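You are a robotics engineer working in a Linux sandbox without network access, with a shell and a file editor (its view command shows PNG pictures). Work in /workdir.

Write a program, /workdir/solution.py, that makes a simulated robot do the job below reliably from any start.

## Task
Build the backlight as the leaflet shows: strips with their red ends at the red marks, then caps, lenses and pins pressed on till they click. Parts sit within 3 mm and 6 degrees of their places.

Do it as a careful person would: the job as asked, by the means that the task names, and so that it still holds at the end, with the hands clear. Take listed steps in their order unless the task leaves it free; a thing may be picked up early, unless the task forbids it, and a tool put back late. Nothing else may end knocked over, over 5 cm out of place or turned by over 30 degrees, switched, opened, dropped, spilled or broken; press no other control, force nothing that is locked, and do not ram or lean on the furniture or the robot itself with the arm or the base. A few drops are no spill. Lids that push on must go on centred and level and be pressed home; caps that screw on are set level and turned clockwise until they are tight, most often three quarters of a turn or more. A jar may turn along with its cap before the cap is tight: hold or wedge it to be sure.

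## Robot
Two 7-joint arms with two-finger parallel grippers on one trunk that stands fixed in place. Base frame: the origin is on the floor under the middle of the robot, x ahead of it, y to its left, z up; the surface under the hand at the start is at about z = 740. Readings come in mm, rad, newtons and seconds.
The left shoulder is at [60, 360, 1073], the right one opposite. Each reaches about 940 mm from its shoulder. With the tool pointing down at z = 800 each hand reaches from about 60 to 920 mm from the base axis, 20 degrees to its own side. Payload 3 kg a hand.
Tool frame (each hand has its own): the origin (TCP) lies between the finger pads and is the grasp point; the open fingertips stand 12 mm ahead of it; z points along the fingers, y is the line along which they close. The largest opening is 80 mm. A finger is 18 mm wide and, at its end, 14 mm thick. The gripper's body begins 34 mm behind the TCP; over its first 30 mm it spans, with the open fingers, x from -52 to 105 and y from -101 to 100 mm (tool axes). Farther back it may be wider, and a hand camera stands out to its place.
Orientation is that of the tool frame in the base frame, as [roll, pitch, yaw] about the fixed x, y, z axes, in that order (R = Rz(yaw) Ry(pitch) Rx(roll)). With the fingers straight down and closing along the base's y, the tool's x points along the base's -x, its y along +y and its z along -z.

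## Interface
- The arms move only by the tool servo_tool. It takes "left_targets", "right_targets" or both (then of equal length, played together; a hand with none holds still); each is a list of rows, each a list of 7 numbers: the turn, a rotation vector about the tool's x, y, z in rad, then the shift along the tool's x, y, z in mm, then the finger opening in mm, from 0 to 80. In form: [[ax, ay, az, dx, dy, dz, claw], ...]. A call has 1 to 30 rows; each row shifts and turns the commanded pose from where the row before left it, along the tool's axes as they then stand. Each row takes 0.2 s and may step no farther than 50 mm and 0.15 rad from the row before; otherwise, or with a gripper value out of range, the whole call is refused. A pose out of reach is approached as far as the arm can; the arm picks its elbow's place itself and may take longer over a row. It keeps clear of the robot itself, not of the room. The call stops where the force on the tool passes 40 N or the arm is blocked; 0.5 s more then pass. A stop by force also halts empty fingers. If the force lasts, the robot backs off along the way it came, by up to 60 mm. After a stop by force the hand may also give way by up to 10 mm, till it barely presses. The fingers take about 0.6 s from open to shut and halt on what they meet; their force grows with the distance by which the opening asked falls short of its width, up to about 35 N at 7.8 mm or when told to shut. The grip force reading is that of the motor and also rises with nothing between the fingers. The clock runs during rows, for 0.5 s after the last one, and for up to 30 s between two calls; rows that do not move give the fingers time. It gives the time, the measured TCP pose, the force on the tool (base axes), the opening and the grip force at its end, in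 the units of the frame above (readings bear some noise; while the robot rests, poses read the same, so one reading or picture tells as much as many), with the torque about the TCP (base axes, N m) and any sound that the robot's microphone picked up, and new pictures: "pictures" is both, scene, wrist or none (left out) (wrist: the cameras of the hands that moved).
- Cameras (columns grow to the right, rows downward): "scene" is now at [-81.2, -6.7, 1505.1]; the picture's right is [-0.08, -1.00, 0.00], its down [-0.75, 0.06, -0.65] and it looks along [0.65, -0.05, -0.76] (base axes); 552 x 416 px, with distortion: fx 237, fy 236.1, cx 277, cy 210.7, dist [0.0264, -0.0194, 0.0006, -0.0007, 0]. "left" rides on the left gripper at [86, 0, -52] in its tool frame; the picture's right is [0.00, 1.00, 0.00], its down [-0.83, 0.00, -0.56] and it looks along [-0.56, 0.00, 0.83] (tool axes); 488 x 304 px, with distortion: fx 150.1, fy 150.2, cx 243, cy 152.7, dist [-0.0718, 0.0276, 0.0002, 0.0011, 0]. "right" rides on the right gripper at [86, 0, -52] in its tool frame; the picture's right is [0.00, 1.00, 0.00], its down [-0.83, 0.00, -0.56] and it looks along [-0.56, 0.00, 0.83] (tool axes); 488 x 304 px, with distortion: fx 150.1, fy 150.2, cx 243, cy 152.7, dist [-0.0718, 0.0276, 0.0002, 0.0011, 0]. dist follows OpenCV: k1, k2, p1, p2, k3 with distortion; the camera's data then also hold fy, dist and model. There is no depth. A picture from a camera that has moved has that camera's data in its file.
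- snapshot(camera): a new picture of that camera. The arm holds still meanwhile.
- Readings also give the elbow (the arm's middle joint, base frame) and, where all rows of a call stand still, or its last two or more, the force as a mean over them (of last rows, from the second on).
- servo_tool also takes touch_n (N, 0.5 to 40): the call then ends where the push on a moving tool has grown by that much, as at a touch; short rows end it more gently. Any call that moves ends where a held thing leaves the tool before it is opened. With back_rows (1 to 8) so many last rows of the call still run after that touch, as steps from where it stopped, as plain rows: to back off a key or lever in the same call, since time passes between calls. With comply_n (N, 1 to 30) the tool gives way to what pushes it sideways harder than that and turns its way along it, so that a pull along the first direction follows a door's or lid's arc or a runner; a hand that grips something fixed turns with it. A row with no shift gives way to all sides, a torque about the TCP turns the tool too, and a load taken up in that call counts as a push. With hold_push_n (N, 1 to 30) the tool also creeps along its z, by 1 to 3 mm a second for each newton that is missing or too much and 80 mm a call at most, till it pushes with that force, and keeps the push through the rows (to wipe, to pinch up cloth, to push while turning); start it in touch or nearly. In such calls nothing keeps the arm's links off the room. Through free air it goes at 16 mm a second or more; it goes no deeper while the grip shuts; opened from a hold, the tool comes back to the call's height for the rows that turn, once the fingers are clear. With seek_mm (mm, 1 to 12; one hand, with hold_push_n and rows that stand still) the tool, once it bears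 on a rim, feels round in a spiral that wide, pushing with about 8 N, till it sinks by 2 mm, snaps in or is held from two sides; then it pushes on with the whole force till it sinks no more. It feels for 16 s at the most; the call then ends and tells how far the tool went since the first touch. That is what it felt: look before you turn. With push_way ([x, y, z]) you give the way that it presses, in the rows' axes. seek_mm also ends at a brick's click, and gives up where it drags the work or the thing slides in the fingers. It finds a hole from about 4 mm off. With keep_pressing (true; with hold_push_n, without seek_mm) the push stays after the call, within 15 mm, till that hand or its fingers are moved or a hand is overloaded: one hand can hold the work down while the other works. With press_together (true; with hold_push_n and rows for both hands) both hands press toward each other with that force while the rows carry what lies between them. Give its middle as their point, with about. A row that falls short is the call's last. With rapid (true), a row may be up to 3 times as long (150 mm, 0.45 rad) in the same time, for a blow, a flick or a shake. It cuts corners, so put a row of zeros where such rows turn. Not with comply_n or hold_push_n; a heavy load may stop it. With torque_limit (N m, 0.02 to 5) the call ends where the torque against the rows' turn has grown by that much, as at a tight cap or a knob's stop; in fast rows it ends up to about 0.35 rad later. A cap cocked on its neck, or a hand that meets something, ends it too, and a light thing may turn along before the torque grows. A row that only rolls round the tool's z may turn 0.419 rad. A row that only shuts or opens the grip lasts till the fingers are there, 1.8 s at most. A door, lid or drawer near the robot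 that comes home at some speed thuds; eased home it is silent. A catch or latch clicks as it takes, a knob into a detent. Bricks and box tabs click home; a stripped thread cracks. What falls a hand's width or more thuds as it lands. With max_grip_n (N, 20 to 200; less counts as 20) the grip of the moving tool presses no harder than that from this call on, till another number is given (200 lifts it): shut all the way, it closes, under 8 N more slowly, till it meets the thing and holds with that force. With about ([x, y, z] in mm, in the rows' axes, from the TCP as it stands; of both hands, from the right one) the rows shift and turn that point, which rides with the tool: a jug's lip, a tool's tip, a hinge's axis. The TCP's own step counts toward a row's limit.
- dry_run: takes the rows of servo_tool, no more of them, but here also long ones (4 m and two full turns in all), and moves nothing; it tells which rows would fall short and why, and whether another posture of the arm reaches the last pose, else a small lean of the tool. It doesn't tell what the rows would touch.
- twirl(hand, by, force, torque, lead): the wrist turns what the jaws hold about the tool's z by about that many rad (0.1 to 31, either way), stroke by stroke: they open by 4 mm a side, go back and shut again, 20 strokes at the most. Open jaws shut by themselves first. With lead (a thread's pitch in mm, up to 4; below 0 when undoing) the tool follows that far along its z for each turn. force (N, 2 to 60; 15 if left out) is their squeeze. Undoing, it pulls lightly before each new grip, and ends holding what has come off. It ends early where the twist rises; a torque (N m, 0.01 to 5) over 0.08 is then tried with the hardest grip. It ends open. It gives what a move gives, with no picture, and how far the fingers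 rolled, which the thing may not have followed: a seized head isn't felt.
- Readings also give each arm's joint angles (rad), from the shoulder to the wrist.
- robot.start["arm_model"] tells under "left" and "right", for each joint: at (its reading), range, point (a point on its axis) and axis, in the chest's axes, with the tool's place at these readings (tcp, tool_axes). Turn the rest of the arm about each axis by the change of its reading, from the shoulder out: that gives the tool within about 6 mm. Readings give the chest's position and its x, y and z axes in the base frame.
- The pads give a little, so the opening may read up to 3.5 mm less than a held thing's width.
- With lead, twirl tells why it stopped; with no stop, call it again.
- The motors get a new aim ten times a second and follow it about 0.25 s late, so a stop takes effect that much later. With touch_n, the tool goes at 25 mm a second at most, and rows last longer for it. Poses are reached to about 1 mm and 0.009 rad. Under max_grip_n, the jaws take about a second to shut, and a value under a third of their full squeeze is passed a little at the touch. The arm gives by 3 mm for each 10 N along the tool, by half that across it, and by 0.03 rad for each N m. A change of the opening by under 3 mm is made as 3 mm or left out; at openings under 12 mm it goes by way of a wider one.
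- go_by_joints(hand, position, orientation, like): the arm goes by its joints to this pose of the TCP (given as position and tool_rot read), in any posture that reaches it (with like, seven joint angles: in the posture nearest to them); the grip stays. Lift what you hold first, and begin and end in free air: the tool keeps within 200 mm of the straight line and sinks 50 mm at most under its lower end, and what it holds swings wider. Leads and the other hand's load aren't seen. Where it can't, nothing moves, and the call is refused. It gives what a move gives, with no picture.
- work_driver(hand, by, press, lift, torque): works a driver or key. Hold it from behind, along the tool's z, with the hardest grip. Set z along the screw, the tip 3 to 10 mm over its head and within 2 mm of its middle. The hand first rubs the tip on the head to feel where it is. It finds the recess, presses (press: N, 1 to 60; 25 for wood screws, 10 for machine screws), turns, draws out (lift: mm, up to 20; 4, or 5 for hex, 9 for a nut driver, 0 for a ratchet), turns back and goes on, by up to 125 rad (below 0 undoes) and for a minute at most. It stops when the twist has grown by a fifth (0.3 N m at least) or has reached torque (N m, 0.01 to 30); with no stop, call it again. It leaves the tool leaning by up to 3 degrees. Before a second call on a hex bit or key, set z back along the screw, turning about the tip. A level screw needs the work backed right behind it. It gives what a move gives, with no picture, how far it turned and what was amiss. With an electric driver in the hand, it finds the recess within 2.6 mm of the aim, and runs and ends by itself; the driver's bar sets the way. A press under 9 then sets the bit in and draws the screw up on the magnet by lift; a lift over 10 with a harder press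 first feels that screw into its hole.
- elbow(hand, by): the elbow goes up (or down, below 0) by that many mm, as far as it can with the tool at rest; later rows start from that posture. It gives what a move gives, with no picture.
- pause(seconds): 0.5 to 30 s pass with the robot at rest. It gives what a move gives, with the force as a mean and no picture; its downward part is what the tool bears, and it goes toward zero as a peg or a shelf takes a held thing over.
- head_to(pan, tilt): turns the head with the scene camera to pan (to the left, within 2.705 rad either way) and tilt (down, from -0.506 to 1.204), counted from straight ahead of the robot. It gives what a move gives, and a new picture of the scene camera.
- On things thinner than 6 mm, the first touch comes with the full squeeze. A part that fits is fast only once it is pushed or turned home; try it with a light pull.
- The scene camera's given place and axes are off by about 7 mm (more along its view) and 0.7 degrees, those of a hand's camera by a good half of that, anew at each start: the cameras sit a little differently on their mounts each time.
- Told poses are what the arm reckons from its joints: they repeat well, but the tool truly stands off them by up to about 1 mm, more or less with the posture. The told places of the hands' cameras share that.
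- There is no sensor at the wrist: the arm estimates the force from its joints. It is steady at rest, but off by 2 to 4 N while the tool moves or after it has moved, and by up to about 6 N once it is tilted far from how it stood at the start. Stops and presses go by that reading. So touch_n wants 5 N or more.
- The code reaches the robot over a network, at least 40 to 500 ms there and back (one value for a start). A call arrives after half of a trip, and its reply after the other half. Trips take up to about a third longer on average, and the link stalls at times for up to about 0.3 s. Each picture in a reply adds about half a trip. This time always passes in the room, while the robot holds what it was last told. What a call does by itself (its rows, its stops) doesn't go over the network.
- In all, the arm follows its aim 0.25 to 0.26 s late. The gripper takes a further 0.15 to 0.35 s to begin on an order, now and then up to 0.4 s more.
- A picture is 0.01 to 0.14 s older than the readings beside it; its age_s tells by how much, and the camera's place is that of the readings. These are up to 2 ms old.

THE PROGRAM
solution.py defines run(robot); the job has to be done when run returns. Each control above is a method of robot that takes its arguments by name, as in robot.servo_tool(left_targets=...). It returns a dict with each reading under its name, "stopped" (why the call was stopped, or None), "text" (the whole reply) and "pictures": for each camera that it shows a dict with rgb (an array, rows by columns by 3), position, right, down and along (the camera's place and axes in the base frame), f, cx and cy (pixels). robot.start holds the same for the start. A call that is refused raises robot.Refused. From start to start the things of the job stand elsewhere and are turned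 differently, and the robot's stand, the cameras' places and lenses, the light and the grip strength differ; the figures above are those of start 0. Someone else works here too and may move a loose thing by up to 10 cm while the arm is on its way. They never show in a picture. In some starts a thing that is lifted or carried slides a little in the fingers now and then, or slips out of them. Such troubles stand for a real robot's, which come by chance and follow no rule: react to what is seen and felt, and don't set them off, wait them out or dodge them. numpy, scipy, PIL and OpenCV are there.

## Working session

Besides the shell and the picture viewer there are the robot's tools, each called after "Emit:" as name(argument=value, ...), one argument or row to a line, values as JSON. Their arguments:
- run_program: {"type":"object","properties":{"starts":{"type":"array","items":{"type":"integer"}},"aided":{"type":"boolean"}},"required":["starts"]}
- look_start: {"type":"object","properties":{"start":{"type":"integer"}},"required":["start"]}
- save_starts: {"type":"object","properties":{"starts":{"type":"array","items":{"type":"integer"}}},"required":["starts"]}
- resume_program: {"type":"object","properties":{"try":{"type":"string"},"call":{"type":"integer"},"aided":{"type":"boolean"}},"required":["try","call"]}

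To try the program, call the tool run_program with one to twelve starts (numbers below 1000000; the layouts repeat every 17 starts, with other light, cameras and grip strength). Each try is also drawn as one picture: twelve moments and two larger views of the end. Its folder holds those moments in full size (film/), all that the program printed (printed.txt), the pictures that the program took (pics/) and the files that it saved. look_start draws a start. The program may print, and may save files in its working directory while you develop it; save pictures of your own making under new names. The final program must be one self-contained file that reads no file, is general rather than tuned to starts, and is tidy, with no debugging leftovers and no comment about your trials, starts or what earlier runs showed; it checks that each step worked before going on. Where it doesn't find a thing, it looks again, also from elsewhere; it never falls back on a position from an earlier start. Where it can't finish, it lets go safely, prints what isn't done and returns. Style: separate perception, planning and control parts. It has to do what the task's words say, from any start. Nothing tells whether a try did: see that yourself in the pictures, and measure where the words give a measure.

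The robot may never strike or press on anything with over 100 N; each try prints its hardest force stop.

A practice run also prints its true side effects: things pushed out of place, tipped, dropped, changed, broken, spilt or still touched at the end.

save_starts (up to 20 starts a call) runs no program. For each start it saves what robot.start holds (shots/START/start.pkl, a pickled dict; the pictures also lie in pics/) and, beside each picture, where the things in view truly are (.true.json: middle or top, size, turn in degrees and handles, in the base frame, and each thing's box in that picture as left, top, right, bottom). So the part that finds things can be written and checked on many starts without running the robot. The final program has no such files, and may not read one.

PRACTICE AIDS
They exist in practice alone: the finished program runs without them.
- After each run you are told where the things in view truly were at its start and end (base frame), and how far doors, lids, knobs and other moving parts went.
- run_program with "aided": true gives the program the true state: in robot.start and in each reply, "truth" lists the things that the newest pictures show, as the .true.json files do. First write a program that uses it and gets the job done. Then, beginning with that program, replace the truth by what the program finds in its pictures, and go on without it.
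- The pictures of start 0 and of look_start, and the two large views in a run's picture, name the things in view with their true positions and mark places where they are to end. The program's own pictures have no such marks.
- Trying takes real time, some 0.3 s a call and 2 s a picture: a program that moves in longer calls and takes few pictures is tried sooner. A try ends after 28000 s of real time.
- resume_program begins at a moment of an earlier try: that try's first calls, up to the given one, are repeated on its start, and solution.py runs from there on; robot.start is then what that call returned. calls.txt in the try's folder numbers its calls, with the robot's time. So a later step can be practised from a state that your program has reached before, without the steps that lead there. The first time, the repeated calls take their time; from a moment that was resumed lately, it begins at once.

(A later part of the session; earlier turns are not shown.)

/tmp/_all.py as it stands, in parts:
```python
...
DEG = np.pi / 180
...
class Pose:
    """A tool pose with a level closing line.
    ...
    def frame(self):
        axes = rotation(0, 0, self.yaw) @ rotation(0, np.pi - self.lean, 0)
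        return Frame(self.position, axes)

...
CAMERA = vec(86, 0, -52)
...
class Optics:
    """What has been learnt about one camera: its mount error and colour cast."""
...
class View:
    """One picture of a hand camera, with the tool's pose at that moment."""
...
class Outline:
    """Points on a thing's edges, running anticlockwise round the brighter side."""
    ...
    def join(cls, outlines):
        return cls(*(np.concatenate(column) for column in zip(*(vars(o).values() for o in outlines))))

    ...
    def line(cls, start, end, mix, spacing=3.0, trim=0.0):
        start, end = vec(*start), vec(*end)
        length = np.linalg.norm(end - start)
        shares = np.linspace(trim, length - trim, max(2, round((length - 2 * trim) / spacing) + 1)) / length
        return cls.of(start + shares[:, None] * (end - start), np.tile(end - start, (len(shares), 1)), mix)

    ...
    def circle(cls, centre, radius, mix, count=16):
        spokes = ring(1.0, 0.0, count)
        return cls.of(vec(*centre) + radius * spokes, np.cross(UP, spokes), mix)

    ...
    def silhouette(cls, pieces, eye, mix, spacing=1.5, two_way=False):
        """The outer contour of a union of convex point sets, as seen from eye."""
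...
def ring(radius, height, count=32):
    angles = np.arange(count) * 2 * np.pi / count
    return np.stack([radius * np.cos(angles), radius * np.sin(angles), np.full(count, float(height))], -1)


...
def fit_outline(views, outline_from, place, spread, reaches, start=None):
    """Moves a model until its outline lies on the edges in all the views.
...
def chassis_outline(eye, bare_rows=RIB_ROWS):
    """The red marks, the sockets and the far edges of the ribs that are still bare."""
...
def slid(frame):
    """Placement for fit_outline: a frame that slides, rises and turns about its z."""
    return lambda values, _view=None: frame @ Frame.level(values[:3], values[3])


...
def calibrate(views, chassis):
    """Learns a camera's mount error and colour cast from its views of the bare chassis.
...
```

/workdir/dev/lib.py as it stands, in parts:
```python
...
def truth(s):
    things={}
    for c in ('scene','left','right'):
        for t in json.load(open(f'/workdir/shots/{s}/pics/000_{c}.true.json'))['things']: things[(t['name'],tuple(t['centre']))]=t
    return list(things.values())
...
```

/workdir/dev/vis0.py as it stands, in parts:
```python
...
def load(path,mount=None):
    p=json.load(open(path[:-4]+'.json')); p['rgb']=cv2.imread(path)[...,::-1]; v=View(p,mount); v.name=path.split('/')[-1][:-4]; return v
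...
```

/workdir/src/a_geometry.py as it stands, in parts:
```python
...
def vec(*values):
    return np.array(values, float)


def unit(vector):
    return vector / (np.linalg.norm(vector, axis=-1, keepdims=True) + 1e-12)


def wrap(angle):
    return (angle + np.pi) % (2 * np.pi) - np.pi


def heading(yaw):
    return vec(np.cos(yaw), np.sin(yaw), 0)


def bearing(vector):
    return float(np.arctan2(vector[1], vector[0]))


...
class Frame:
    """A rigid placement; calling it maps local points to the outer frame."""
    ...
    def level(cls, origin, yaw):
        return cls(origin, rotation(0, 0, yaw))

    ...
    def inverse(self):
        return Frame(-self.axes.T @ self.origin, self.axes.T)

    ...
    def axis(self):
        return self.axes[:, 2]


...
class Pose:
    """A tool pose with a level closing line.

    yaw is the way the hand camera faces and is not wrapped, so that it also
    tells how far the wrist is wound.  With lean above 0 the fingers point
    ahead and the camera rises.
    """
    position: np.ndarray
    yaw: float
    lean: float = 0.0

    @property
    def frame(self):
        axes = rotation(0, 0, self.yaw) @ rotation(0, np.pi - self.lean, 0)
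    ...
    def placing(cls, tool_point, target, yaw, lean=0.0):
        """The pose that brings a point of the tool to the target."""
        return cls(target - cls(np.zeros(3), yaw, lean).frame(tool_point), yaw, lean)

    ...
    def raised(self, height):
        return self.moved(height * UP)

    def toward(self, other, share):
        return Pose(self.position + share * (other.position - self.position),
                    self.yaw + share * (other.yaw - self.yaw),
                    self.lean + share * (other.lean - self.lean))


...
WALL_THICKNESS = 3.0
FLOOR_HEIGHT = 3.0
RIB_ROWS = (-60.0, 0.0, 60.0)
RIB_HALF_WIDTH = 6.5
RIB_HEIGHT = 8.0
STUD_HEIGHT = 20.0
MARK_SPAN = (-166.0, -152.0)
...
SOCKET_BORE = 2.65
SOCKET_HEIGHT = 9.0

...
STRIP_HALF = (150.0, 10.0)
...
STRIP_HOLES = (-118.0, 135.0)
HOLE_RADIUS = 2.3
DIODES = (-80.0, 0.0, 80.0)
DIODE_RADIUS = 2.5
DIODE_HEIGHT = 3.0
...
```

View /workdir/start0/pics/000_scene.png

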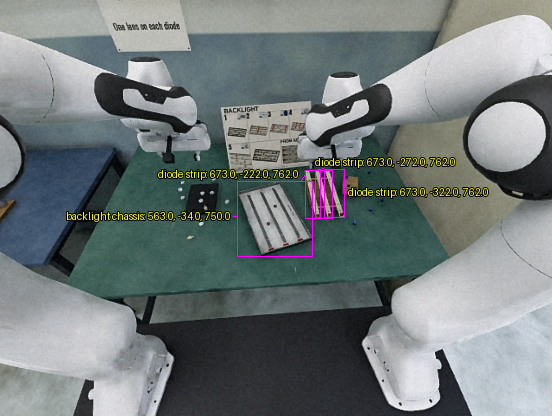

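View /workdir/v/a.png

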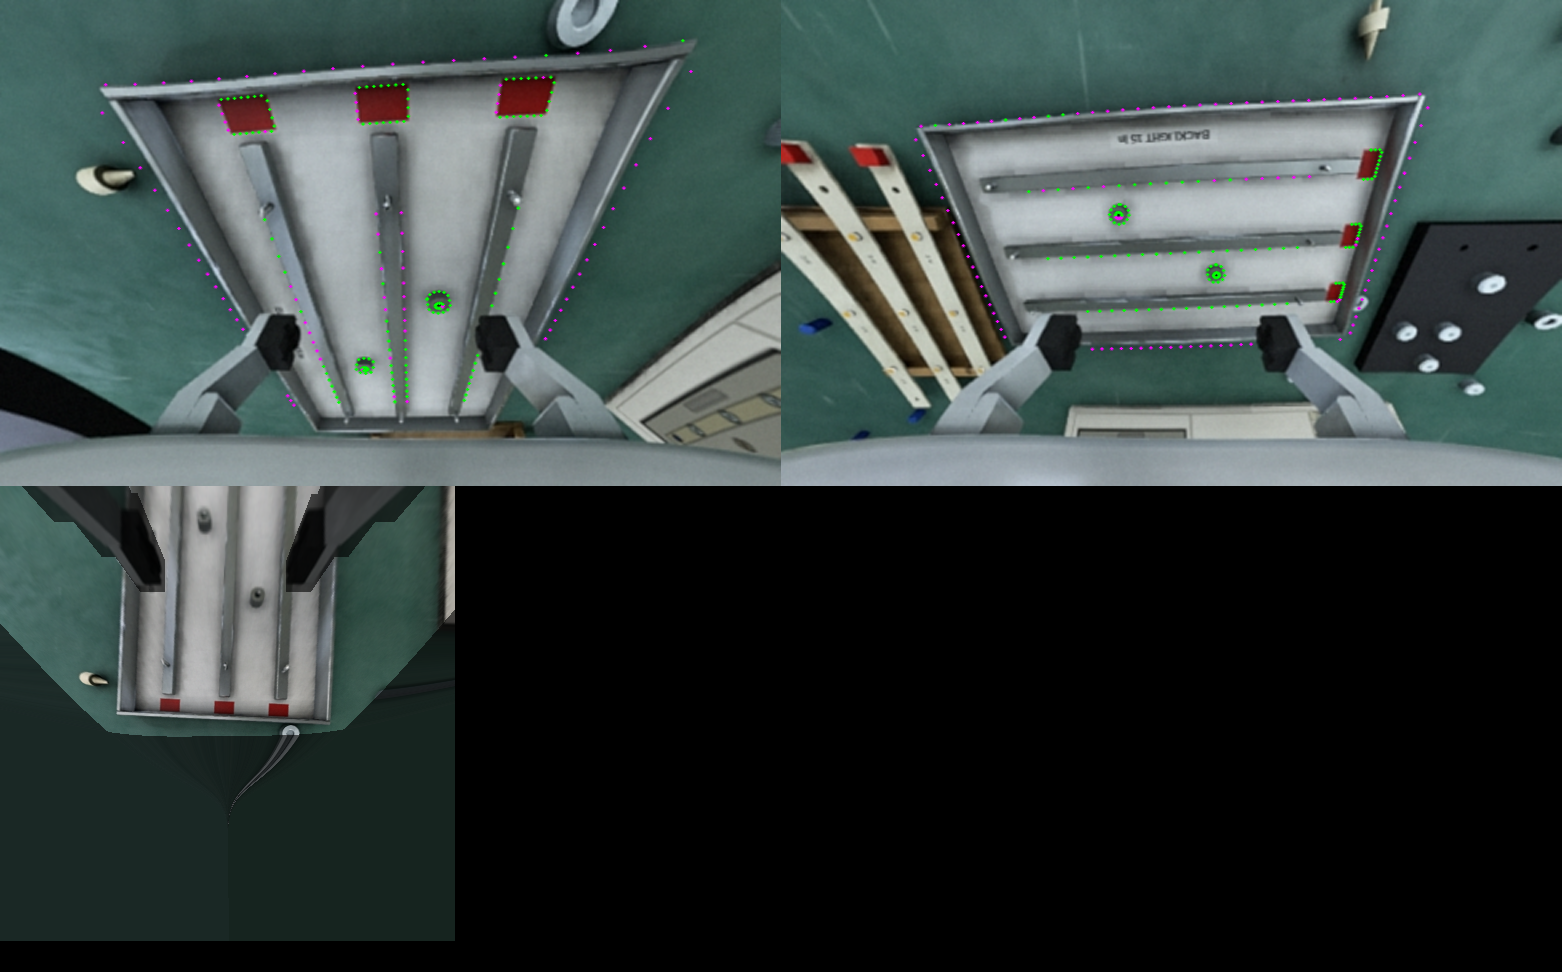

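```bash
cd /workdir && cat start0/pics/000_left.json; echo; cat > /tmp/q.py <<'E'
import sys; sys.path.insert(0,'/workdir/dev')
from lib import *
for lean in (0,30,-30):
    p=Pose(np.zeros(3),0,lean*DEG); print(lean,p.frame(CAMERA),p.frame.axes.T)
r=pickle.load(open('shots/0/start.pkl','rb')); print(r.keys()); print(r['text']); print(r['arm_model']['left'])
E
python3 /tmp/q.py; cat dev/m6.py dev/m7.py; cat runs/006*/calls.txt | head -20; ls runs/006*
```

```text
{"position": [498.1, 256.4, 1092.9], "right": [0.0036, 1.0, 0.0032], "down": [0.8264, -0.0048, 0.563], "along": [0.563, 0.0005, -0.8264], "f": 150.1, "cx": 243.0, "cy": 152.7, "fy": 150.2, "dist": [-0.0718, 0.0276, 0.0002, 0.0011, 0], "model": "radial", "age_s": 0.067}
0 [-86.   0.  52.] [[-1.  0. -0.]
 [ 0.  1.  0.]
 [ 0.  0. -1.]]
30 [-100.48    0.      2.03] [[-0.87  0.   -0.5 ]
 [ 0.    1.    0.  ]
 [ 0.5   0.   -0.87]]
-30 [-48.48   0.    88.03] [[-0.87  0.    0.5 ]
 [ 0.    1.    0.  ]
 [-0.5   0.   -0.87]]
dict_keys(['stopped', 'text', 'clock', 'left_position', 'left_tool_rot', 'left_contact_force', 'left_moment', 'left_opening', 'left_grasp_force', 'left_joint angles', 'left_elbow', 'right_position', 'right_tool_rot', 'right_contact_force', 'right_moment', 'right_opening', 'right_grasp_force', 'right_joint angles', 'right_elbow', 'chest position', 'chest axes', 'head pan, tilt', 'pictures', 'arm_model'])
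clock: 0.0
left_position: [584.3, 255.5, 1040.9]
left_tool_rot: [3.14, 0.002, 3.14]
left_contact_force: [0.0, 0.0, 0.0]
left_moment: [0.0, 0.0, 0.0]
left_opening: 80.0
left_grasp_force: 0.0
left_joint angles: [0.134, -0.007, 0.063, 2.159, -0.002, 0.99, 0.197]
left_elbow: [139.1, 344.0, 1389.9]
right_position: [563.7, -222.1, 1005.6]
right_tool_rot: [3.14, 0.0, 3.14]
right_contact_force: [0.0, 0.0, 0.0]
right_moment: [0.0, 0.0, 0.0]
right_opening: 80.0
right_grasp_force: 0.1
right_joint angles: [0.161, 0.002, 0.106, 2.246, 0.002, 0.892, 0.267]
right_elbow: [140.1, -338.0, 1388.9]
chest position: [-0.1, -0.0, 1073.1]
chest axes: [[1.0, 0.0, 0.0], [0.0, 1.0, 0.0], [0.0, 0.0, 1.0]]
head pan, tilt: [-0.08, 0.859]
{'at': [0.13491, -0.00733, 0.06213, 2.15897, -0.00244, 0.9889, 0.19652], 'range': [[-2.86234, 2.86234], [-1.72788, 1.72788], [-2.86234, 2.86234], [0.10472, 3.03687], [-2.86234, 2.86234], [-0.57596, 3.12414], [-3.64774, 2.07694]], 'point': [[60.0, 360.0, 0.0], [60.0, 360.0, 0.0], [57.7, 360.3, 316.0], [138.6, 344.2, 316.6], [497.8, 272.5, 174.8], [497.8, 272.5, 174.8], [584.3, 255.4, 67.9]], 'axis': [[0.0, 0.0, -1.0], [0.1345, 0.9909, 0.0], [0.0072, -0.001, -1.0], [0.1958, 0.9806, 0.0004], [-0.8199, 0.1634, 0.5488], [0.1971, 0.9804, 0.0025], [-0.0015, -0.0023, 1.0]], 'slides': [False, False, False, False, False, False, False], 'tcp': [584.4, 255.6, -32.1], 'tool_axes': [[-1.0, 0.0018, -0.0015], [0.0018, 1.0, 0.0023], [0.0015, 0.0023, -1.0]]}
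import sys; sys.path.insert(0,'dev')
from vis0 import *
P='runs/005_start3/pics/'
L=pickle.load(open(glob.glob('runs/006*/log.pkl')[0],'rb'))
V=[View(r['pictures']['right']) for r in L if 'right' in r['pictures']][:3]
for v in V: v.name='6'
V+=[load(P+f'{n:03d}_right.png') for n in (27,28,30,31,32,34)]
def model(p,v):
    out=[]
    for k in range(3):
        Q=Rz(np.radians(p[f'a{k}'])); C=np.array([p[f'x{k}'],p[f'y{k}'],p['z']]); cam=Q.T@(v.t-C)
        w=lambda g:(g[0]@Q.T+C,g[1]@Q.T,g[2]@Q.T)
        def near(g,r=130): 
            return g
        e=cat([seg([-125,s*p['w'],0],[145,s*p['w'],0],[0,s,0],20) for s in (-1,1)])
        ends=cat([seg([p['e0'],-7,0],[p['e0'],7,0],[-1,0,0],5),seg([p['e1'],-7,0],[p['e1'],7,0],[1,0,0],5)])
        h=cat([circle([p['h0'],0,0],p['hr'],12),circle([p['h1'],0,0],p['hr'],12)])
        d=cat([circle([x,0,p['dz']],p['dr'],12) for x in (p['d0'],p['d1'],p['d2'])])
        r=cat([seg([p['r1'],-5,p['rz']],[p['r1'],5,p['rz']],[1,0,0],4),seg([p['r0'],-5,p['rz']],[p['r0'],5,p['rz']],[-1,0,0],4)]+[seg([-145,s*p['rw'],p['rz']],[-137,s*p['rw'],p['rz']],[0,s,0],4) for s in (-1,1)])
        out+=[(w(e),'gray',1,6,'b1'),(w(ends),'gray',1,6,'b1'),(w(h),'gray',-1,15,'b1n'),(w(d),'yellow',1,10,'b2'),(w(r),'red',1,10,'b2')]
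    return out
par=dict(z=760,w=10,e0=-150,e1=150,h0=-118,h1=135,hr=2.5,dz=3,dr=3,d0=-80,d1=0,d2=80,r0=-148,r1=-134,rz=7,rw=7,b1=0,b1n=0,b2=0)
for k in range(3): par.update({f'x{k}':673,f'y{k}':-122-50*k,f'a{k}':0})
sig=dict(d1=.01,b1=.3,b2=.3,b1n=.3)
m,p=ba(V,model,par,sig,pose_sig=.5,reaches=(8,6,4,2,2))
import sys; sys.path.insert(0,'dev')
from vis0 import *
P='runs/005_start3/pics/'
m=np.array([-0.39,-1.07,0.28,2.37,-0.12,-3.68])
def grid(im,x0,y0,res):
    im=im.clip(0,255).astype(np.uint8).copy()
    for x in range(-30,31,5):
        cv2.line(im,(int((x-x0)/res),0),(int((x-x0)/res),14 if x else 30),(255,255,0)); cv2.line(im,(0,int((x-y0)/res)),(14 if x else 30,int((x-y0)/res)),(255,255,0))
    return im
ims=[]
v=load(P+'017_left.png',m); ims.append(grid(v.ortho([691,461,748],[1,0,0],[0,-1,0],(-20,20),(-20,20),.08),-20,-20,.08))
v=load(P+'022_left.png',m); ims.append(grid(v.ortho([522,376,748],[1,0,0],[0,-1,0],(-20,20),(-20,20),.08),-20,-20,.08))
v=load(P+'023_left.png',m); ims.append(grid(v.ortho([522,376,744],[0,-1,0],[0,0,-1],(-20,20),(-20,20),.08),-20,-20,.08))
v=load('runs/004_start0/pics/007_left.png'); a=np.radians(-65); ims.append(grid(v.ortho([470,288,746.5],[np.cos(a),np.sin(a),0],[np.sin(a),-np.cos(a),0],(-20,20),(-20,20),.08),-20,-20,.08))
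v=load(P+'021_left.png',m); a=np.radians(0); ims.append(grid(v.ortho([471,325,746.5],[np.cos(a),np.sin(a),0],[np.sin(a),-np.cos(a),0],(-20,20),(-20,20),.08),-20,-20,.08))
v=load('runs/004_start0/pics/007_left.png'); ims.append(grid(v.ortho([609,245,760],[0,-1,0],[0,0,-1],(-20,20),(-20,20),.08),-20,-20,.08))
cv2.imwrite('v/a.png',np.vstack([np.hstack(ims[:3]),np.hstack(ims[3:])])[...,::-1])
1 1.8 s servo_tool
2 3.3 s servo_tool
3 4.3 s servo_tool
4 6.0 s servo_tool
5 7.4 s servo_tool
6 8.4 s servo_tool
7 10.0 s servo_tool
8 11.5 s servo_tool
9 12.5 s servo_tool
10 14.1 s servo_tool
11 15.6 s servo_tool
12 16.6 s servo_tool
13 18.2 s servo_tool
14 19.6 s servo_tool
15 20.6 s servo_tool
16 22.3 s servo_tool
17 24.5 s servo_tool
18 27.4 s servo_tool
19 30.2 s servo_tool
20 32.8 s servo_tool
calls.txt
film
film.png
log.pkl
pics
printed.txt
solution.py
```

```bash
cd /workdir && df -h . /tmp | cat; python3 - <<'E'
import sys; sys.path.insert(0,'/workdir/dev')
from lib import *
for s in range(17):
    T=truth(s)
    print(s,[(t['name'][-8:],[int(c) for c in t['centre']],int(t['yaw']),t['tilt']) for t in T if t['name'] not in('diode strip',) and (t['tilt']!=0 or t['name'] not in ('retaining cap','diode lens'))])
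E
python3 dev/m7.py
```

```text
Filesystem      Size  Used Avail Use% Mounted on
/dev/vda        252G  1.5G   80G   2% /
/dev/vda        252G  1.5G   80G   2% /
0 [(' chassis', [563, -34, 750], 17, 0)]
1 [(' chassis', [501, -53, 750], 11, 0), ('ode lens', [696, 130, 749], 142, 95)]
2 [(' chassis', [694, -14, 750], 89, 0), ('ning cap', [681, -462, 745], 157, 180)]
3 [(' chassis', [607, 89, 750], -87, 0), ('ning cap', [523, -375, 745], 45, 180), ('ode lens', [691, 461, 744], 90, 180)]
4 [(' chassis', [641, -55, 750], -96, 0), ('port pin', [507, 190, 746], 108, 90), ('port pin', [485, 110, 746], -25, 90)]
5 [(' chassis', [614, -8, 750], -93, 0)]
6 [(' chassis', [570, -6, 750], -28, 0)]
7 [(' chassis', [532, -157, 750], 174, 0)]
8 [(' chassis', [620, 20, 750], 8, 0)]
9 [(' chassis', [608, -80, 750], 2, 0)]
10 [(' chassis', [654, 39, 750], -27, 0), ('ode lens', [664, 400, 744], -175, 180), ('port pin', [659, 438, 746], 110, 90)]
11 [(' chassis', [636, -151, 750], 173, 0)]
12 [(' chassis', [583, 1, 750], -18, 0), ('ode lens', [635, 349, 744], -103, 180)]
13 [(' chassis', [619, -9, 750], -93, 0), ('ode lens', [723, 176, 744], -95, 180)]
14 [(' chassis', [694, -2, 750], -170, 0), ('ode lens', [802, 195, 749], -1, 90), ('port pin', [561, 227, 746], -27, 90)]
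15 [(' chassis', [612, 7, 750], -91, 0)]
16 [(' chassis', [713, -3, 750], -94, 0), ('ode lens', [699, 202, 749], 0, 90), ('port pin', [482, 277, 746], 91, 90)]
```

View /workdir/v/a.png

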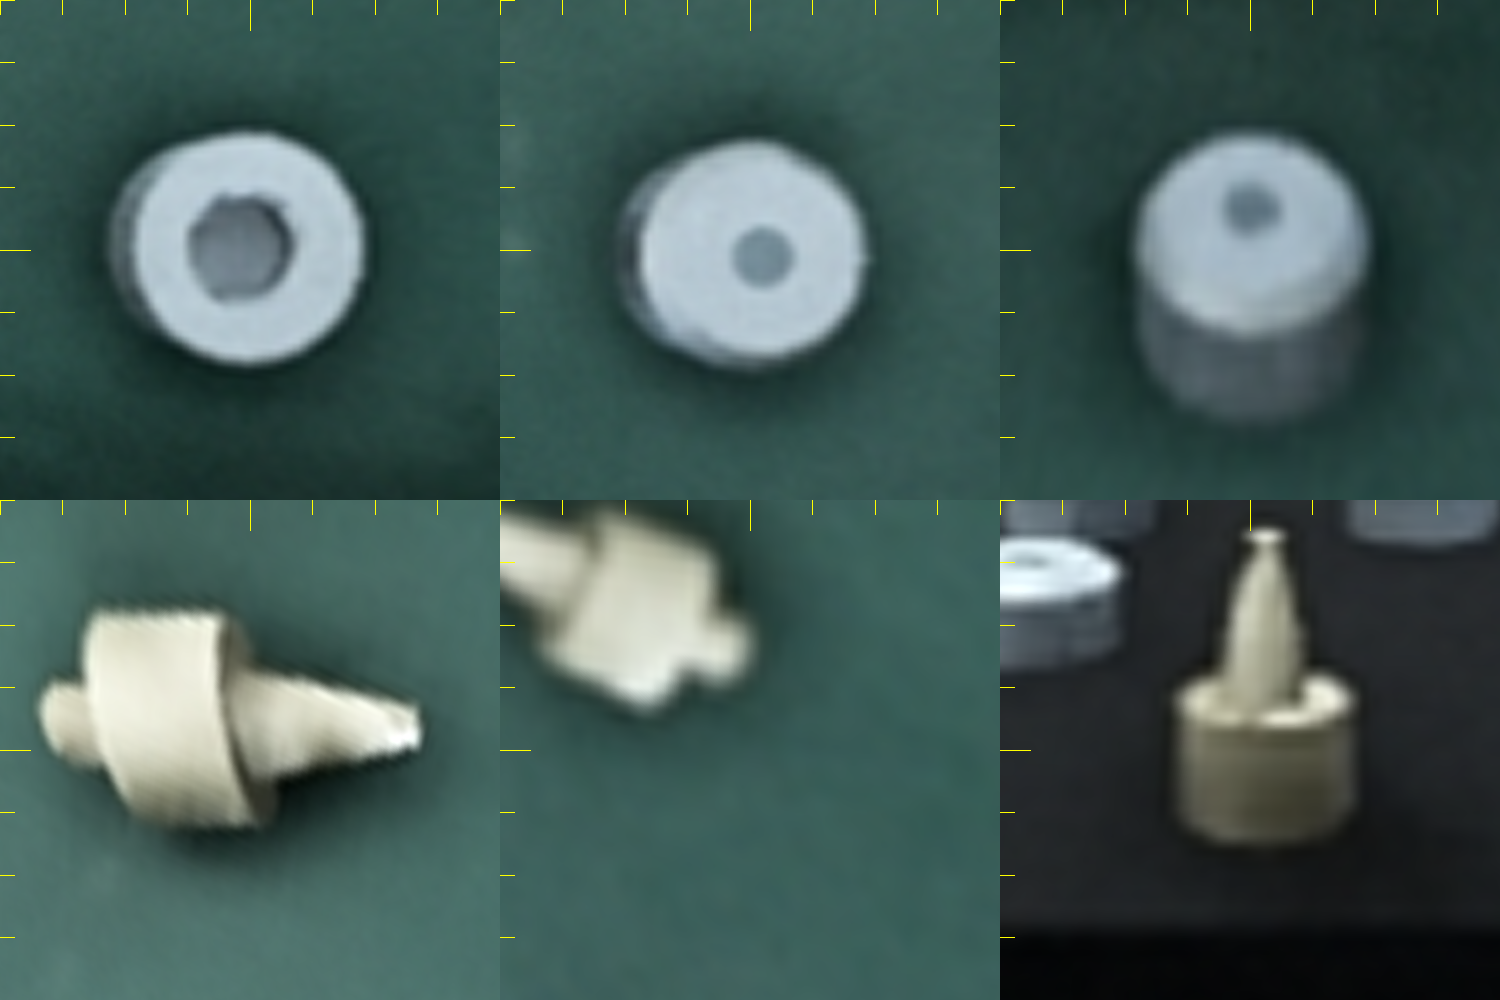

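```bash
cd /workdir && python3 - <<'E'
import re
s=open('src/a_geometry.py').read()
s=s.replace("""ahead and the camera rises.""","""ahead and the camera sinks.""")
s=s.replace("FLOOR_HEIGHT = 3.0","FLOOR_HEIGHT = 4.5").replace("RIB_HEIGHT = 8.0","RIB_HEIGHT = 9.5").replace("SOCKET_HEIGHT = 9.0","SOCKET_HEIGHT = 10.5").replace("STUD_HEIGHT = 20.0","STUD_HEIGHT = 21.0")
open('src/a_geometry.py','w').write(s)
E
cat > src/d_arm.py <<'E'


# =============================================================================
# Control
# =============================================================================

class Arm:
    """One arm: turns routes of poses into rows and keeps its latest readings."""

    LONGEST_ROW = 48.0
    WIDEST_TURN = 0.145
    WIDEST_ROLL = 0.3
    SETTLING_ROWS = 3

    def __init__(self, robot, side):
        self.robot, self.side = robot, side
        self.optics = Optics()
        self.reading = robot.start
        self.claw = min(self.opening, 80.0)
        self.pose = Pose(self.tool.origin, 0.0)
        self._start_afresh()

    @property
    def tool(self):
        turn = Rotation.from_euler("xyz", self.reading[f"{self.side}_tool_rot"])
        return Frame(self.reading[f"{self.side}_position"], turn.as_matrix())

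    @property
    def opening(self):
        return float(self.reading[f"{self.side}_opening"])

    @property
    def force(self):
        return vec(*self.reading[f"{self.side}_contact_force"])

    def _start_afresh(self):
        """After a stop, the next rows start from where the tool stands."""
        self.aim = self.tool
        yaw = self.pose.yaw + wrap(bearing(self.aim.axes[:, 1]) - np.pi / 2 - self.pose.yaw)
        self.pose = Pose(self.aim.origin, yaw, np.arctan2(self.aim.axis @ heading(yaw), -self.aim.axis[2]))

    def _steps(self, route, pace):
        here = self.pose
        for goal in route:
            turn = np.hypot(goal.yaw - here.yaw, goal.lean - here.lean)
            count = int(np.ceil(max(np.linalg.norm(goal.position - here.position) / pace,
                                    turn / self.WIDEST_TURN, 1)))
            yield from (here.toward(goal, (k + 1) / count) for k in range(count))
            here = goal

    def move(self, *route, claw=None, pace=LONGEST_ROW, rest=0, **options):
        """Follows the route and then rests for some rows; returns why it stopped, or None."""
        self.claw = self.claw if claw is None else float(np.clip(claw, 0, 80))
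        steps = list(self._steps(route, pace))
        steps += [steps[-1] if steps else None] * rest
        pictures = options.pop("pictures", None)
        for first in range(0, len(steps), 30):
            rows = []
            for pose in steps[first:first + 30]:
                row = Frame() if pose is None else self.aim.inverse() @ pose.frame
                rows.append([*Rotation.from_matrix(row.axes).as_rotvec().tolist(), *row.origin.tolist(), self.claw])
                if pose is not None:
                    self.aim, self.pose = pose.frame, pose
            if pictures and first + 30 >= len(steps):
                options["pictures"] = pictures
            self.reading = self.robot.servo_tool(**{f"{self.side}_targets": rows}, **options)
            if self.reading["stopped"] or "hold_push_n" in options:
                self._start_afresh()
                return self.reading["stopped"]
        return None

    def look(self, *route, **options):
        """Follows the route, lets the arm settle and returns the hand camera's view."""
        self.move(*route, rest=self.SETTLING_ROWS, pictures="wrist", **options)
        pictures = self.reading["pictures"] or self.robot.snapshot(camera=self.side)["pictures"]
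        return View(pictures[self.side], self.optics, self.tool, self.opening)
E
cat > dev/harness.py <<'E'


# ---- development harness (not part of the final program) ----
import pickle as _pickle, traceback as _tb, time as _time, os as _os
np.set_printoptions(precision=2, suppress=True, linewidth=170)
class Recorder:
    def __init__(s, robot, verbose=True):
        s._r=robot; s.start=robot.start; s.Refused=robot.Refused; s.log=[]; s.n=0; s.verbose=verbose; s.truth=robot.start.get('truth'); s.t0=_time.time(); s.last=robot.start
        s._keep('start',{},robot.start)
    def _keep(s,name,k,r):
        q={a:b for a,b in r.items() if a!='pictures'}
        q['pictures']={c:{**p,'rgb':cv2.imencode('.png',np.asarray(p['rgb']))[1].tobytes()} for c,p in (r.get('pictures') or {}).items()}
        s.log.append((name,k,q))
    def __getattr__(s,name):
        f=getattr(s._r,name)
        def call(**k):
            r=f(**k); s.n+=1; s._keep(name,k,r)
            if r.get('truth'): s.truth=r['truth']
            if 'clock' in r: s.last=r
            extra=[l for l in r['text'].split('\n') if l and not l.startswith(('left_','right_','chest','head','clock','picture'))]
            if s.verbose or extra or r['stopped']:
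                hs=[h for h in ('left','right') if h+'_targets' in k or k.get('hand')==h]
                o={a:b for a,b in k.items() if not a.endswith('_targets')}
                print(f'  [{s.n}]',r.get('clock'),name if name!='servo_tool' else '',*[f"{h[0].upper()}{len(k.get(h+'_targets',[]))} {r[h+'_position']} F{r[h+'_contact_force']} op{r[h+'_opening']}/{r[h+'_grasp_force']}" for h in hs if h+'_position' in r],o or '',r['stopped'] or '',' | '.join(extra))
            return r
        return call
    def save(s):
        _pickle.dump(s.log,open('log.pkl','wb'))
        print('wall',round(_time.time()-s.t0),'calls',s.n)
def run(robot):
    rec=Recorder(robot)
    try: experiment(rec)
    except Exception: print(_tb.format_exc())
    finally: rec.save()
E
cat > dev/x0.py <<'E'
def looking(target,yaw,lean,dist):
    return Pose.placing(CAMERA+dist*unit(vec(-.56,0,.83)),vec(*target),yaw*DEG,lean*DEG)
def quick_cal(arm,chassis):
    c=chassis.origin; sh=vec(60,360 if arm.side=='left' else -360,0); phi=bearing(c-sh)/DEG
    V=[arm.look(looking(c,phi,-15,260))]
    for yaw,lean,d,off in ((phi+60,-25,170,-80),(phi-60,-25,170,-80),(phi,-5,170,-60),(phi,-30,170,40)):
        V.append(arm.look(looking(chassis((off,0,0)),yaw,lean,d)))
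    ch=calibrate(V,chassis)
    print(arm.side,'chassis',ch.origin,ch.yaw/DEG,'mount',arm.optics.mount.origin,Rotation.from_matrix(arm.optics.mount.axes).as_rotvec()*100,arm.optics.gain)
    return ch
def strip_outline(eye):
    x,y=STRIP_HALF
    p=[Outline.line((-s*130,-s*y,0),(s*130,-s*y,0),BRIGHT,8) for s in (1,-1)]
    p+=[Outline.circle((h,0,0),HOLE_RADIUS,DARK,10) for h in STRIP_HOLES]
    p+=[Outline.circle((d,0,DIODE_HEIGHT),DIODE_RADIUS,YELLOW,10) for d in DIODES]
    return Outline.join(p)
def fit_at(views,of,frame,spread=(3,3,.01,.02),reaches=(6,4,2,2)):
    f=fit_outline(views,of,slid(frame),spread,reaches); r=slid(frame)(f.values)
    print('   fit',r.origin,round(r.yaw/DEG,2),round(f.support,2),f.count); return r
cap_outline=lambda eye: Outline.silhouette([np.vstack([ring(6,0),ring(6,11)])],eye,BLUE)
lens_outline=lambda eye: Outline.join([Outline.circle((0,0,7),9,PALE,24),Outline.circle((0,0,8),2.4,-PALE,10)])
def show(rec,names):
    for t in rec.truth['things'] if isinstance(rec.truth,dict) else rec.truth:
        if any(n in t['name'] for n in names): print('   T',t['name'],t['centre'],t['yaw'],t['tilt'],t['foot_top_z'])
E
cat > dev/x1.py <<'E'
def experiment(rec):
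    try: print('file',len(open('/workdir/dev/x0.py').read()), _os.getcwd(), _os.cpu_count())
    except Exception as e: print('nofile',e)
    L,R=Arm(rec,'left'),Arm(rec,'right')
    print(rec.dry_run(left_targets=[[0,0,0,-100,0,0,80],[0,0,0,-400,0,0,80],[0,0,3,300,0,0,80],[0,0,2,0,0,0,80]]).keys())
    ch0=Frame.level((607,89,740),-87.5*DEG)
    cl=quick_cal(L,ch0); L.move(Pose(vec(450,480,950),0))
    cr=quick_cal(R,ch0)
    R.move(R.pose.raised(60))
    V=[R.look(looking((x,-122,760),0,-20,150),claw=34) for x in (600,730)]
    st=fit_at(V,strip_outline,Frame.level((673,-122,760),0),(3,3,1,.02))
    g=Pose(st((0,0,7)),st.yaw)
    v=R.look(g.raised(30)); fit_at([v],strip_outline,st)
    R.move(g,pace=15,rest=1)
    R.move(claw=0,rest=4)
    v=R.look(); fit_at([v],strip_outline,st)
    v=R.look(g.raised(40),pace=20); s2=fit_at([v],strip_outline,Frame.level(st((0,0,40)),st.yaw),(3,3,1,.02))
    inhand=R.tool.inverse()@s2; print('inhand',inhand.origin,inhand.axes)
    seat=cr@Frame((0,0,RIB_HEIGHT+2))
    t=seat@inhand.inverse(); p=Pose(t.origin,wrap(bearing(t.axes[:,1])-np.pi/2))
    v=R.look(p.raised(40+10),p.raised(25)); 
    s3=fit_at([v],strip_outline,R.tool@inhand,(3,3,.3,.02)); c3=fit_at([v],lambda e:chassis_outline(e,(-60,60)),cr,(2,2,.01,.01),(3,2,2))
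    print('strip in chassis',(c3.inverse()@s3).origin,(c3.inverse()@s3).yaw/DEG)
    _pickle.dump((L.optics,R.optics,cl,cr),open('cal.pkl','wb'))
    R.move(p.raised(-1),pace=5,touch_n=6)
    v=R.look(); show(rec,['strip','chassis'])
    R.move(claw=30,rest=3)
    v=R.look(R.pose.raised(50)); show(rec,['strip','chassis'])
    fit_at([v],strip_outline,seat,(3,3,1,.02))
    # cap
    R.move(R.pose.raised(50))
    v1=R.look(looking((612,-320,757),0,-30,120),claw=30); cap=fit_at([v1],cap_outline,Frame.level((612,-320,752),0))
    g=Pose(cap((0,0,3+12)),0)
    v2=R.look(g.raised(22)); cap=fit_at([v1,v2],cap_outline,cap,(3,3,1,.001))
    g=Pose(cap((0,0,3+12)),0)
    R.move(g,pace=15,rest=1); R.move(claw=0,rest=4); v=R.look(); fit_at([v],cap_outline,cap)
    inh=R.tool.inverse()(cap.origin); print('inhand',inh)
    tgt=seat((135,0,0)); p=Pose.placing(inh*[1,0,1],tgt,0)
    v=R.look(g.raised(60),p.raised(60),p.raised(20))
    R.move(p.raised(-1),pace=5,touch_n=6); print('cap foot',R.tool(inh)-tgt)
    R.look(); show(rec,['cap'])
    for f in (10,20,30):
        R.move(rest=5,hold_push_n=f); print('cap foot',R.tool(inh)-tgt)
    R.look(); show(rec,['cap'])
    R.move(claw=22,rest=3); R.look(R.pose.raised(40)); show(rec,['cap','strip','chassis'])
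    R.move(R.pose.raised(80),Pose(vec(450,-480,950),0))
    # lens
    seat=cl@Frame((0,0,RIB_HEIGHT+2))
    v1=L.look(looking((522,376,744),0,-30,120),claw=34); lens=fit_at([v1],lens_outline,Frame.level((522,376,740),0))
    g=Pose(lens((0,0,1.5+12)),0)
    v2=L.look(g.raised(22)); lens=fit_at([v1,v2],lens_outline,lens,(3,3,1,.001))
    g=Pose(vec(*lens.origin[:2],753.5),0)
    L.move(g,pace=15,rest=1); L.move(claw=0,rest=4); v=L.look(); fit_at([v],lens_outline,lens)
    inh=L.tool.inverse()(vec(*lens.origin[:2],740)); print('inhand',inh)
    tgt=seat((-80,0,0)); p=Pose.placing(inh*[1,0,1],tgt,0)
    v=L.look(g.raised(60),p.raised(60),p.raised(20))
    L.move(p.raised(-1),pace=5,touch_n=6); print('lens foot',L.tool(inh)-tgt)
    L.look(); show(rec,['lens'])
    for f in (10,20,30):
        L.move(rest=5,hold_push_n=f); print('lens foot',L.tool(inh)-tgt)
    L.move(claw=28,rest=3); L.look(L.pose.raised(40)); show(rec,['lens','strip','chassis'])
E
cat > dev/mk.sh <<'E'
#!/bin/bash
# mk.sh [experiment files...] : builds solution.py with the harness
cd /workdir; cat src/*.py dev/harness.py "$@" > solution.py; python3 -m py_compile solution.py && echo built
E
chmod +x dev/mk.sh; dev/mk.sh dev/x0.py dev/x1.py
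```

```text
built
```

Emit:
run_program(
  starts=[3],
  aided=true,
)

```text
start 3: the program ran to its end; ended at 43 s after 21 calls; force stops 0; side effects: none; picture: runs/007_start3/film.png
truly, at the start (base frame, mm): backlight chassis middle [607.0, 89.0, 750.0], turned -87.0 degrees; diode strip middle [673.0, -122.0, 762.0], turned 0.0 degrees; diode strip middle [673.0, -172.0, 762.0], turned 0.0 degrees; diode strip middle [673.0, -222.0, 762.0], turned 0.0 degrees; retaining cap middle [612.0, -320.0, 757.0], turned 69.0 degrees; retaining cap middle [570.0, -339.0, 757.0], turned 123.0 degrees; retaining cap middle [702.0, -288.0, 745.0], turned 49.0 degrees; retaining cap middle [523.0, -375.0, 745.0], turned 45.0 degrees; diode lens middle [800.0, 455.0, 744.0], turned 155.0 degrees; diode lens middle [747.0, 370.0, 756.0], turned -90.0 degrees; diode lens middle [781.0, 237.0, 744.0], turned 87.0 degrees; diode lens middle [691.0, 461.0, 744.0], turned 90.0 degrees; diode lens middle [701.0, 370.0, 756.0], turned -90.0 degrees; diode lens middle [701.0, 328.0, 756.0], turned -90.0 degrees; diode lens middle [522.0, 376.0, 744.0], turned 33.0 degrees; diode lens middle [642.0, 376.0, 756.0], turned 31.0 degrees
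truly, at the end (base frame, mm): backlight chassis middle [607.0, 89.0, 750.0], turned -87.0 degrees; diode strip middle [673.0, -122.0, 762.0], turned 0.0 degrees; diode strip middle [673.0, -172.0, 762.0], turned 0.0 degrees; diode strip middle [673.0, -222.0, 762.0], turned 0.0 degrees; retaining cap middle [612.0, -320.0, 757.0], turned 69.0 degrees; diode lens middle [747.0, 370.0, 756.0], turned -90.0 degrees; diode lens middle [781.0, 237.0, 744.0], turned 87.0 degrees; diode lens middle [691.0, 461.0, 744.0], turned 90.0 degrees; diode lens middle [701.0, 370.0, 756.0], turned -90.0 degrees; diode lens middle [701.0, 328.0, 756.0], turned -90.0 degrees; diode lens middle [522.0, 376.0, 744.0], turned 33.0 degrees; diode lens middle [642.0, 376.0, 756.0], turned 31.0 degrees; diode lens middle [672.0, 276.0, 744.0], turned -15.0 degrees; support pin middle [458.0, 338.0, 746.0], turned 155.0 degrees; support pin middle [460.0, 218.0, 746.0], turned 11.0 degrees; lens holder middle [678.0, 370.0, 746.0], turned -90.0 degrees
2835278167 mount [-0.43  0.25  5.15] [-0.56 -0.13  0.66] [1.   0.99 1.01]
  [13] 29.2  R2 [681.4, 148.0, 919.5] F[1.3, 1.3, -0.7] op80.0/0.1   right joints allow a turn about the tool's z of: [3.491, -2.443]
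  [14] 30.9  R8 [691.8, 148.1, 916.8] F[1.6, 0.2, 1.2] op33.5/0.0 {'pictures': 'wrist'}  right hand out of reach, approached as far as the arm can: row 1 (row 1: the arm is stretched; short by 29.0 mm and 0.105 rad) | right joints allow a turn about the tool's z of: [3.491, -2.269]
  [15] 32.3  R6 [677.1, 164.5, 914.2] F[2.2, -2.5, 1.4] op33.5/0.1 {'pictures': 'wrist'}  right hand out of reach, approached as far as the arm can: row 1 (row 1: the arm is stretched; short by 22.0 mm and 0.0 rad) | right joints allow a turn about the tool's z of: [3.491, -2.269]
   fit [ 673.95 -121.54  759.32] 0.28 1.0 137
  [16] 34.3  R6 [730.9, 97.3, 894.1] F[0.0, 1.1, -0.7] op33.5/0.0 {'pictures': 'wrist'}  right joints allow a turn about the tool's z of: [3.665, -2.269]
   fit [ 673.95 -121.84  759.32] 0.22 1.0 10
  [17] 35.5  R3 [734.4, 95.8, 864.0] F[0.1, -0.5, -0.9] op33.5/0.1   right joints allow a turn about the tool's z of: [3.665, -2.269]
  [18] 37.4  R4 [734.4, 95.8, 863.9] F[0.1, -0.5, -0.9] op0.0/36.1   right joints allow a turn about the tool's z of: [3.665, -2.269]
  [19] 38.5  R3 [734.4, 95.8, 863.9] F[0.1, -0.6, -0.9] op0.0/36.4 {'pictures': 'wrist'}  right joints allow a turn about the tool's z of: [3.665, -2.269]
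   fit [ 673.95 -121.54  759.32] 0.28 0.0 0
  [20] 40.2  R5 [729.3, 97.4, 903.6] F[1.6, -0.6, 0.2] op0.0/36.3 {'pictures': 'wrist'}  right joints allow a turn about the tool's z of: [3.665, -2.269]
   fit [ 673.95 -121.54  799.32] 0.28 0.0 0
inhand [125.11 185.6  108.51] [[ 0.61 -0.79  0.12]
 [-0.79 -0.62 -0.06]
 [ 0.12 -0.06 -0.99]]
  [21] 42.9  R10 [497.8, 121.7, 947.5] F[1.7, 0.4, 0.6] op0.0/35.8 {'pictures': 'wrist'}  right joints allow a turn about the tool's z of: [4.189, -2.094]
   fit [596.49 -90.03 862.03] 40.44 0.0 0
   fit [607.08  89.54 739.81] -87.37 0.95 104
strip in chassis [178.89 -18.82 122.22] 127.80860691288858
Traceback (most recent call last):
  File "solution.py", line 644, in run
    try: experiment(rec)
         ~~~~~~~~~~^^^^^
  File "solution.py", line 694, in experiment
    _pickle.dump((L.optics,R.optics,cl,cr),open('cal.pkl','wb'))
    ~~~~~~~~~~~~^^^^^^^^^^^^^^^^^^^^^^^^^^^^^^^^^^^^^^^^^^^^^^^^
_pickle.PicklingError: Can't pickle <class '<run_path>.Optics'>: import of module '<run_path>' failed

wall 120 calls 21
```

```bash
cd /workdir && cat runs/007_start3/printed.txt | cut -c1-330 | head -40
```

```text
file 1614 /workdir/runs/007_start3 2
  [1] None dry_run   left hand would fall short: row 2, 3, 4 (row 2: the arm is stretched; short by 240.0 mm and 0.0 rad; another posture of the arm reaches the last pose)
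dict_keys(['stopped', 'text', 'left hand would fall short', 'truth', 'pictures'])
  [2] 2.7  L10 [592.9, 95.8, 913.0] F[0.4, -0.6, -0.4] op80.0/0.1 {'pictures': 'wrist'}  left joints allow a turn about the tool's z of: [4.189, -2.094]
  [3] 5.6  L11 [627.8, 185.5, 824.5] F[1.4, 0.2, 0.8] op80.0/0.1 {'pictures': 'wrist'}  left joints allow a turn about the tool's z of: [4.887, -1.571]
  [4] 9.8  L18 [605.4, 140.0, 824.7] F[1.0, 1.0, 2.2] op80.0/0.1 {'pictures': 'wrist'}  left joints allow a turn about the tool's z of: [3.142, -3.665]
  [5] 12.7  L11 [603.1, 150.0, 830.0] F[2.4, 1.3, 0.3] op80.0/0.0 {'pictures': 'wrist'}  left joints allow a turn about the tool's z of: [4.189, -2.793]
  [6] 14.8  L7 [641.2, 32.7, 821.7] F[0.8, 0.3, 1.2] op80.0/0.1 {'pictures': 'wrist'}  left joints allow a turn about the tool's z of: [4.014, -2.094]
left chassis [606.94  88.7  740.22] -87.38910423516464 mount [ 2.09  0.28 -4.09] [-0.26 -0.94  0.15] [1.04 0.99 0.98]
  [7] 17.9  L11 [449.5, 480.2, 950.3] F[1.1, -0.9, 1.4] op80.0/0.1   left joints allow a turn about the tool's z of: [3.491, -2.443]
  [8] 20.2  R9 [595.4, 79.4, 912.6] F[1.2, 0.5, 0.7] op80.0/0.1 {'pictures': 'wrist'}  right joints allow a turn about the tool's z of: [2.094, -4.014]
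  [9] 22.1  R11 [597.2, 147.7, 860.9] F[1.9, -0.9, 0.7] op80.0/0.0 {'pictures': 'wrist'}  right hand out of reach, approached as far as the arm can: row 5 (row 5: the arm is stretched; short by 7.0 mm and 0.035 rad) | right joints allow a turn about the tool's z of: [2.618, -3.142]
  [10] 23.0  R18 [595.8, 144.1, 860.4] F[2.4, 0.1, 0.1] op80.0/0.2 {'pictures': 'wrist'}  right hand out of reach, approached as far as the arm can: row 1 (row 1: the arm is stretched; short by 2.0 mm and 0.07 rad) | right joints allow a turn about the tool's z of: [2.443, -3.316]
  [11] 26.0  R11 [606.6, 117.2, 863.8] F[0.7, 1.4, -0.7] op80.0/0.0 {'pictures': 'wrist'}  right joints allow a turn about the tool's z of: [4.014, -2.618]
  [12] 28.0  R7 [682.2, 152.5, 860.0] F[0.6, 0.3, 0.4] op80.0/0.1 {'pictures': 'wrist'}  right joints allow a turn about the tool's z of: [3.491, -2.443]
right chassis [607.45  88.99 739.81] -87.35152835278167 mount [-0.43  0.25  5.15] [-0.56 -0.13  0.66] [1.   0.99 1.01]
  [13] 29.2  R2 [681.4, 148.0, 919.5] F[1.3, 1.3, -0.7] op80.0/0.1   right joints allow a turn about the tool's z of: [3.491, -2.443]
  [14] 30.9  R8 [691.8, 148.1, 916.8] F[1.6, 0.2, 1.2] op33.5/0.0 {'pictures': 'wrist'}  right hand out of reach, approached as far as the arm can: row 1 (row 1: the arm is stretched; short by 29.0 mm and 0.105 rad) | right joints allow a turn about the tool's z of: [3.491, -2.269]
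  [15] 32.3  R6 [677.1, 164.5, 914.2] F[2.2, -2.5, 1.4] op33.5/0.1 {'pictures': 'wrist'}  right hand out of reach, approached as far as the arm can: row 1 (row 1: the arm is stretched; short by 22.0 mm and 0.0 rad) | right joints allow a turn about the tool's z of: [3.491, -2.269]
   fit [ 673.95 -121.54  759.32] 0.28 1.0 137
  [16] 34.3  R6 [730.9, 97.3, 894.1] F[0.0, 1.1, -0.7] op33.5/0.0 {'pictures': 'wrist'}  right joints allow a turn about the tool's z of: [3.665, -2.269]
   fit [ 673.95 -121.84  759.32] 0.22 1.0 10
  [17] 35.5  R3 [734.4, 95.8, 864.0] F[0.1, -0.5, -0.9] op33.5/0.1   right joints allow a turn about the tool's z of: [3.665, -2.269]
  [18] 37.4  R4 [734.4, 95.8, 863.9] F[0.1, -0.5, -0.9] op0.0/36.1   right joints allow a turn about the tool's z of: [3.665, -2.269]
  [19] 38.5  R3 [734.4, 95.8, 863.9] F[0.1, -0.6, -0.9] op0.0/36.4 {'pictures': 'wrist'}  right joints allow a turn about the tool's z of: [3.665, -2.269]
   fit [ 673.95 -121.54  759.32] 0.28 0.0 0
  [20] 40.2  R5 [729.3, 97.4, 903.6] F[1.6, -0.6, 0.2] op0.0/36.3 {'pictures': 'wrist'}  right joints allow a turn about the tool's z of: [3.665, -2.269]
   fit [ 673.95 -121.54  799.32] 0.28 0.0 0
inhand [125.11 185.6  108.51] [[ 0.61 -0.79  0.12]
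 [-0.79 -0.62 -0.06]
 [ 0.12 -0.06 -0.99]]
  [21] 42.9  R10 [497.8, 121.7, 947.5] F[1.7, 0.4, 0.6] op0.0/35.8 {'pictures': 'wrist'}  right joints allow a turn about the tool's z of: [4.189, -2.094]
   fit [596.49 -90.03 862.03] 40.44 0.0 0
   fit [607.08  89.54 739.81] -87.37 0.95 104
strip in chassis [178.89 -18.82 122.22] 127.80860691288858
Traceback (most recent call last):
  File "solution.py", line 644, in run
    try: experiment(rec)
         ~~~~~~~~~~^^^^^
  File "solution.py", line 694, in experiment
```

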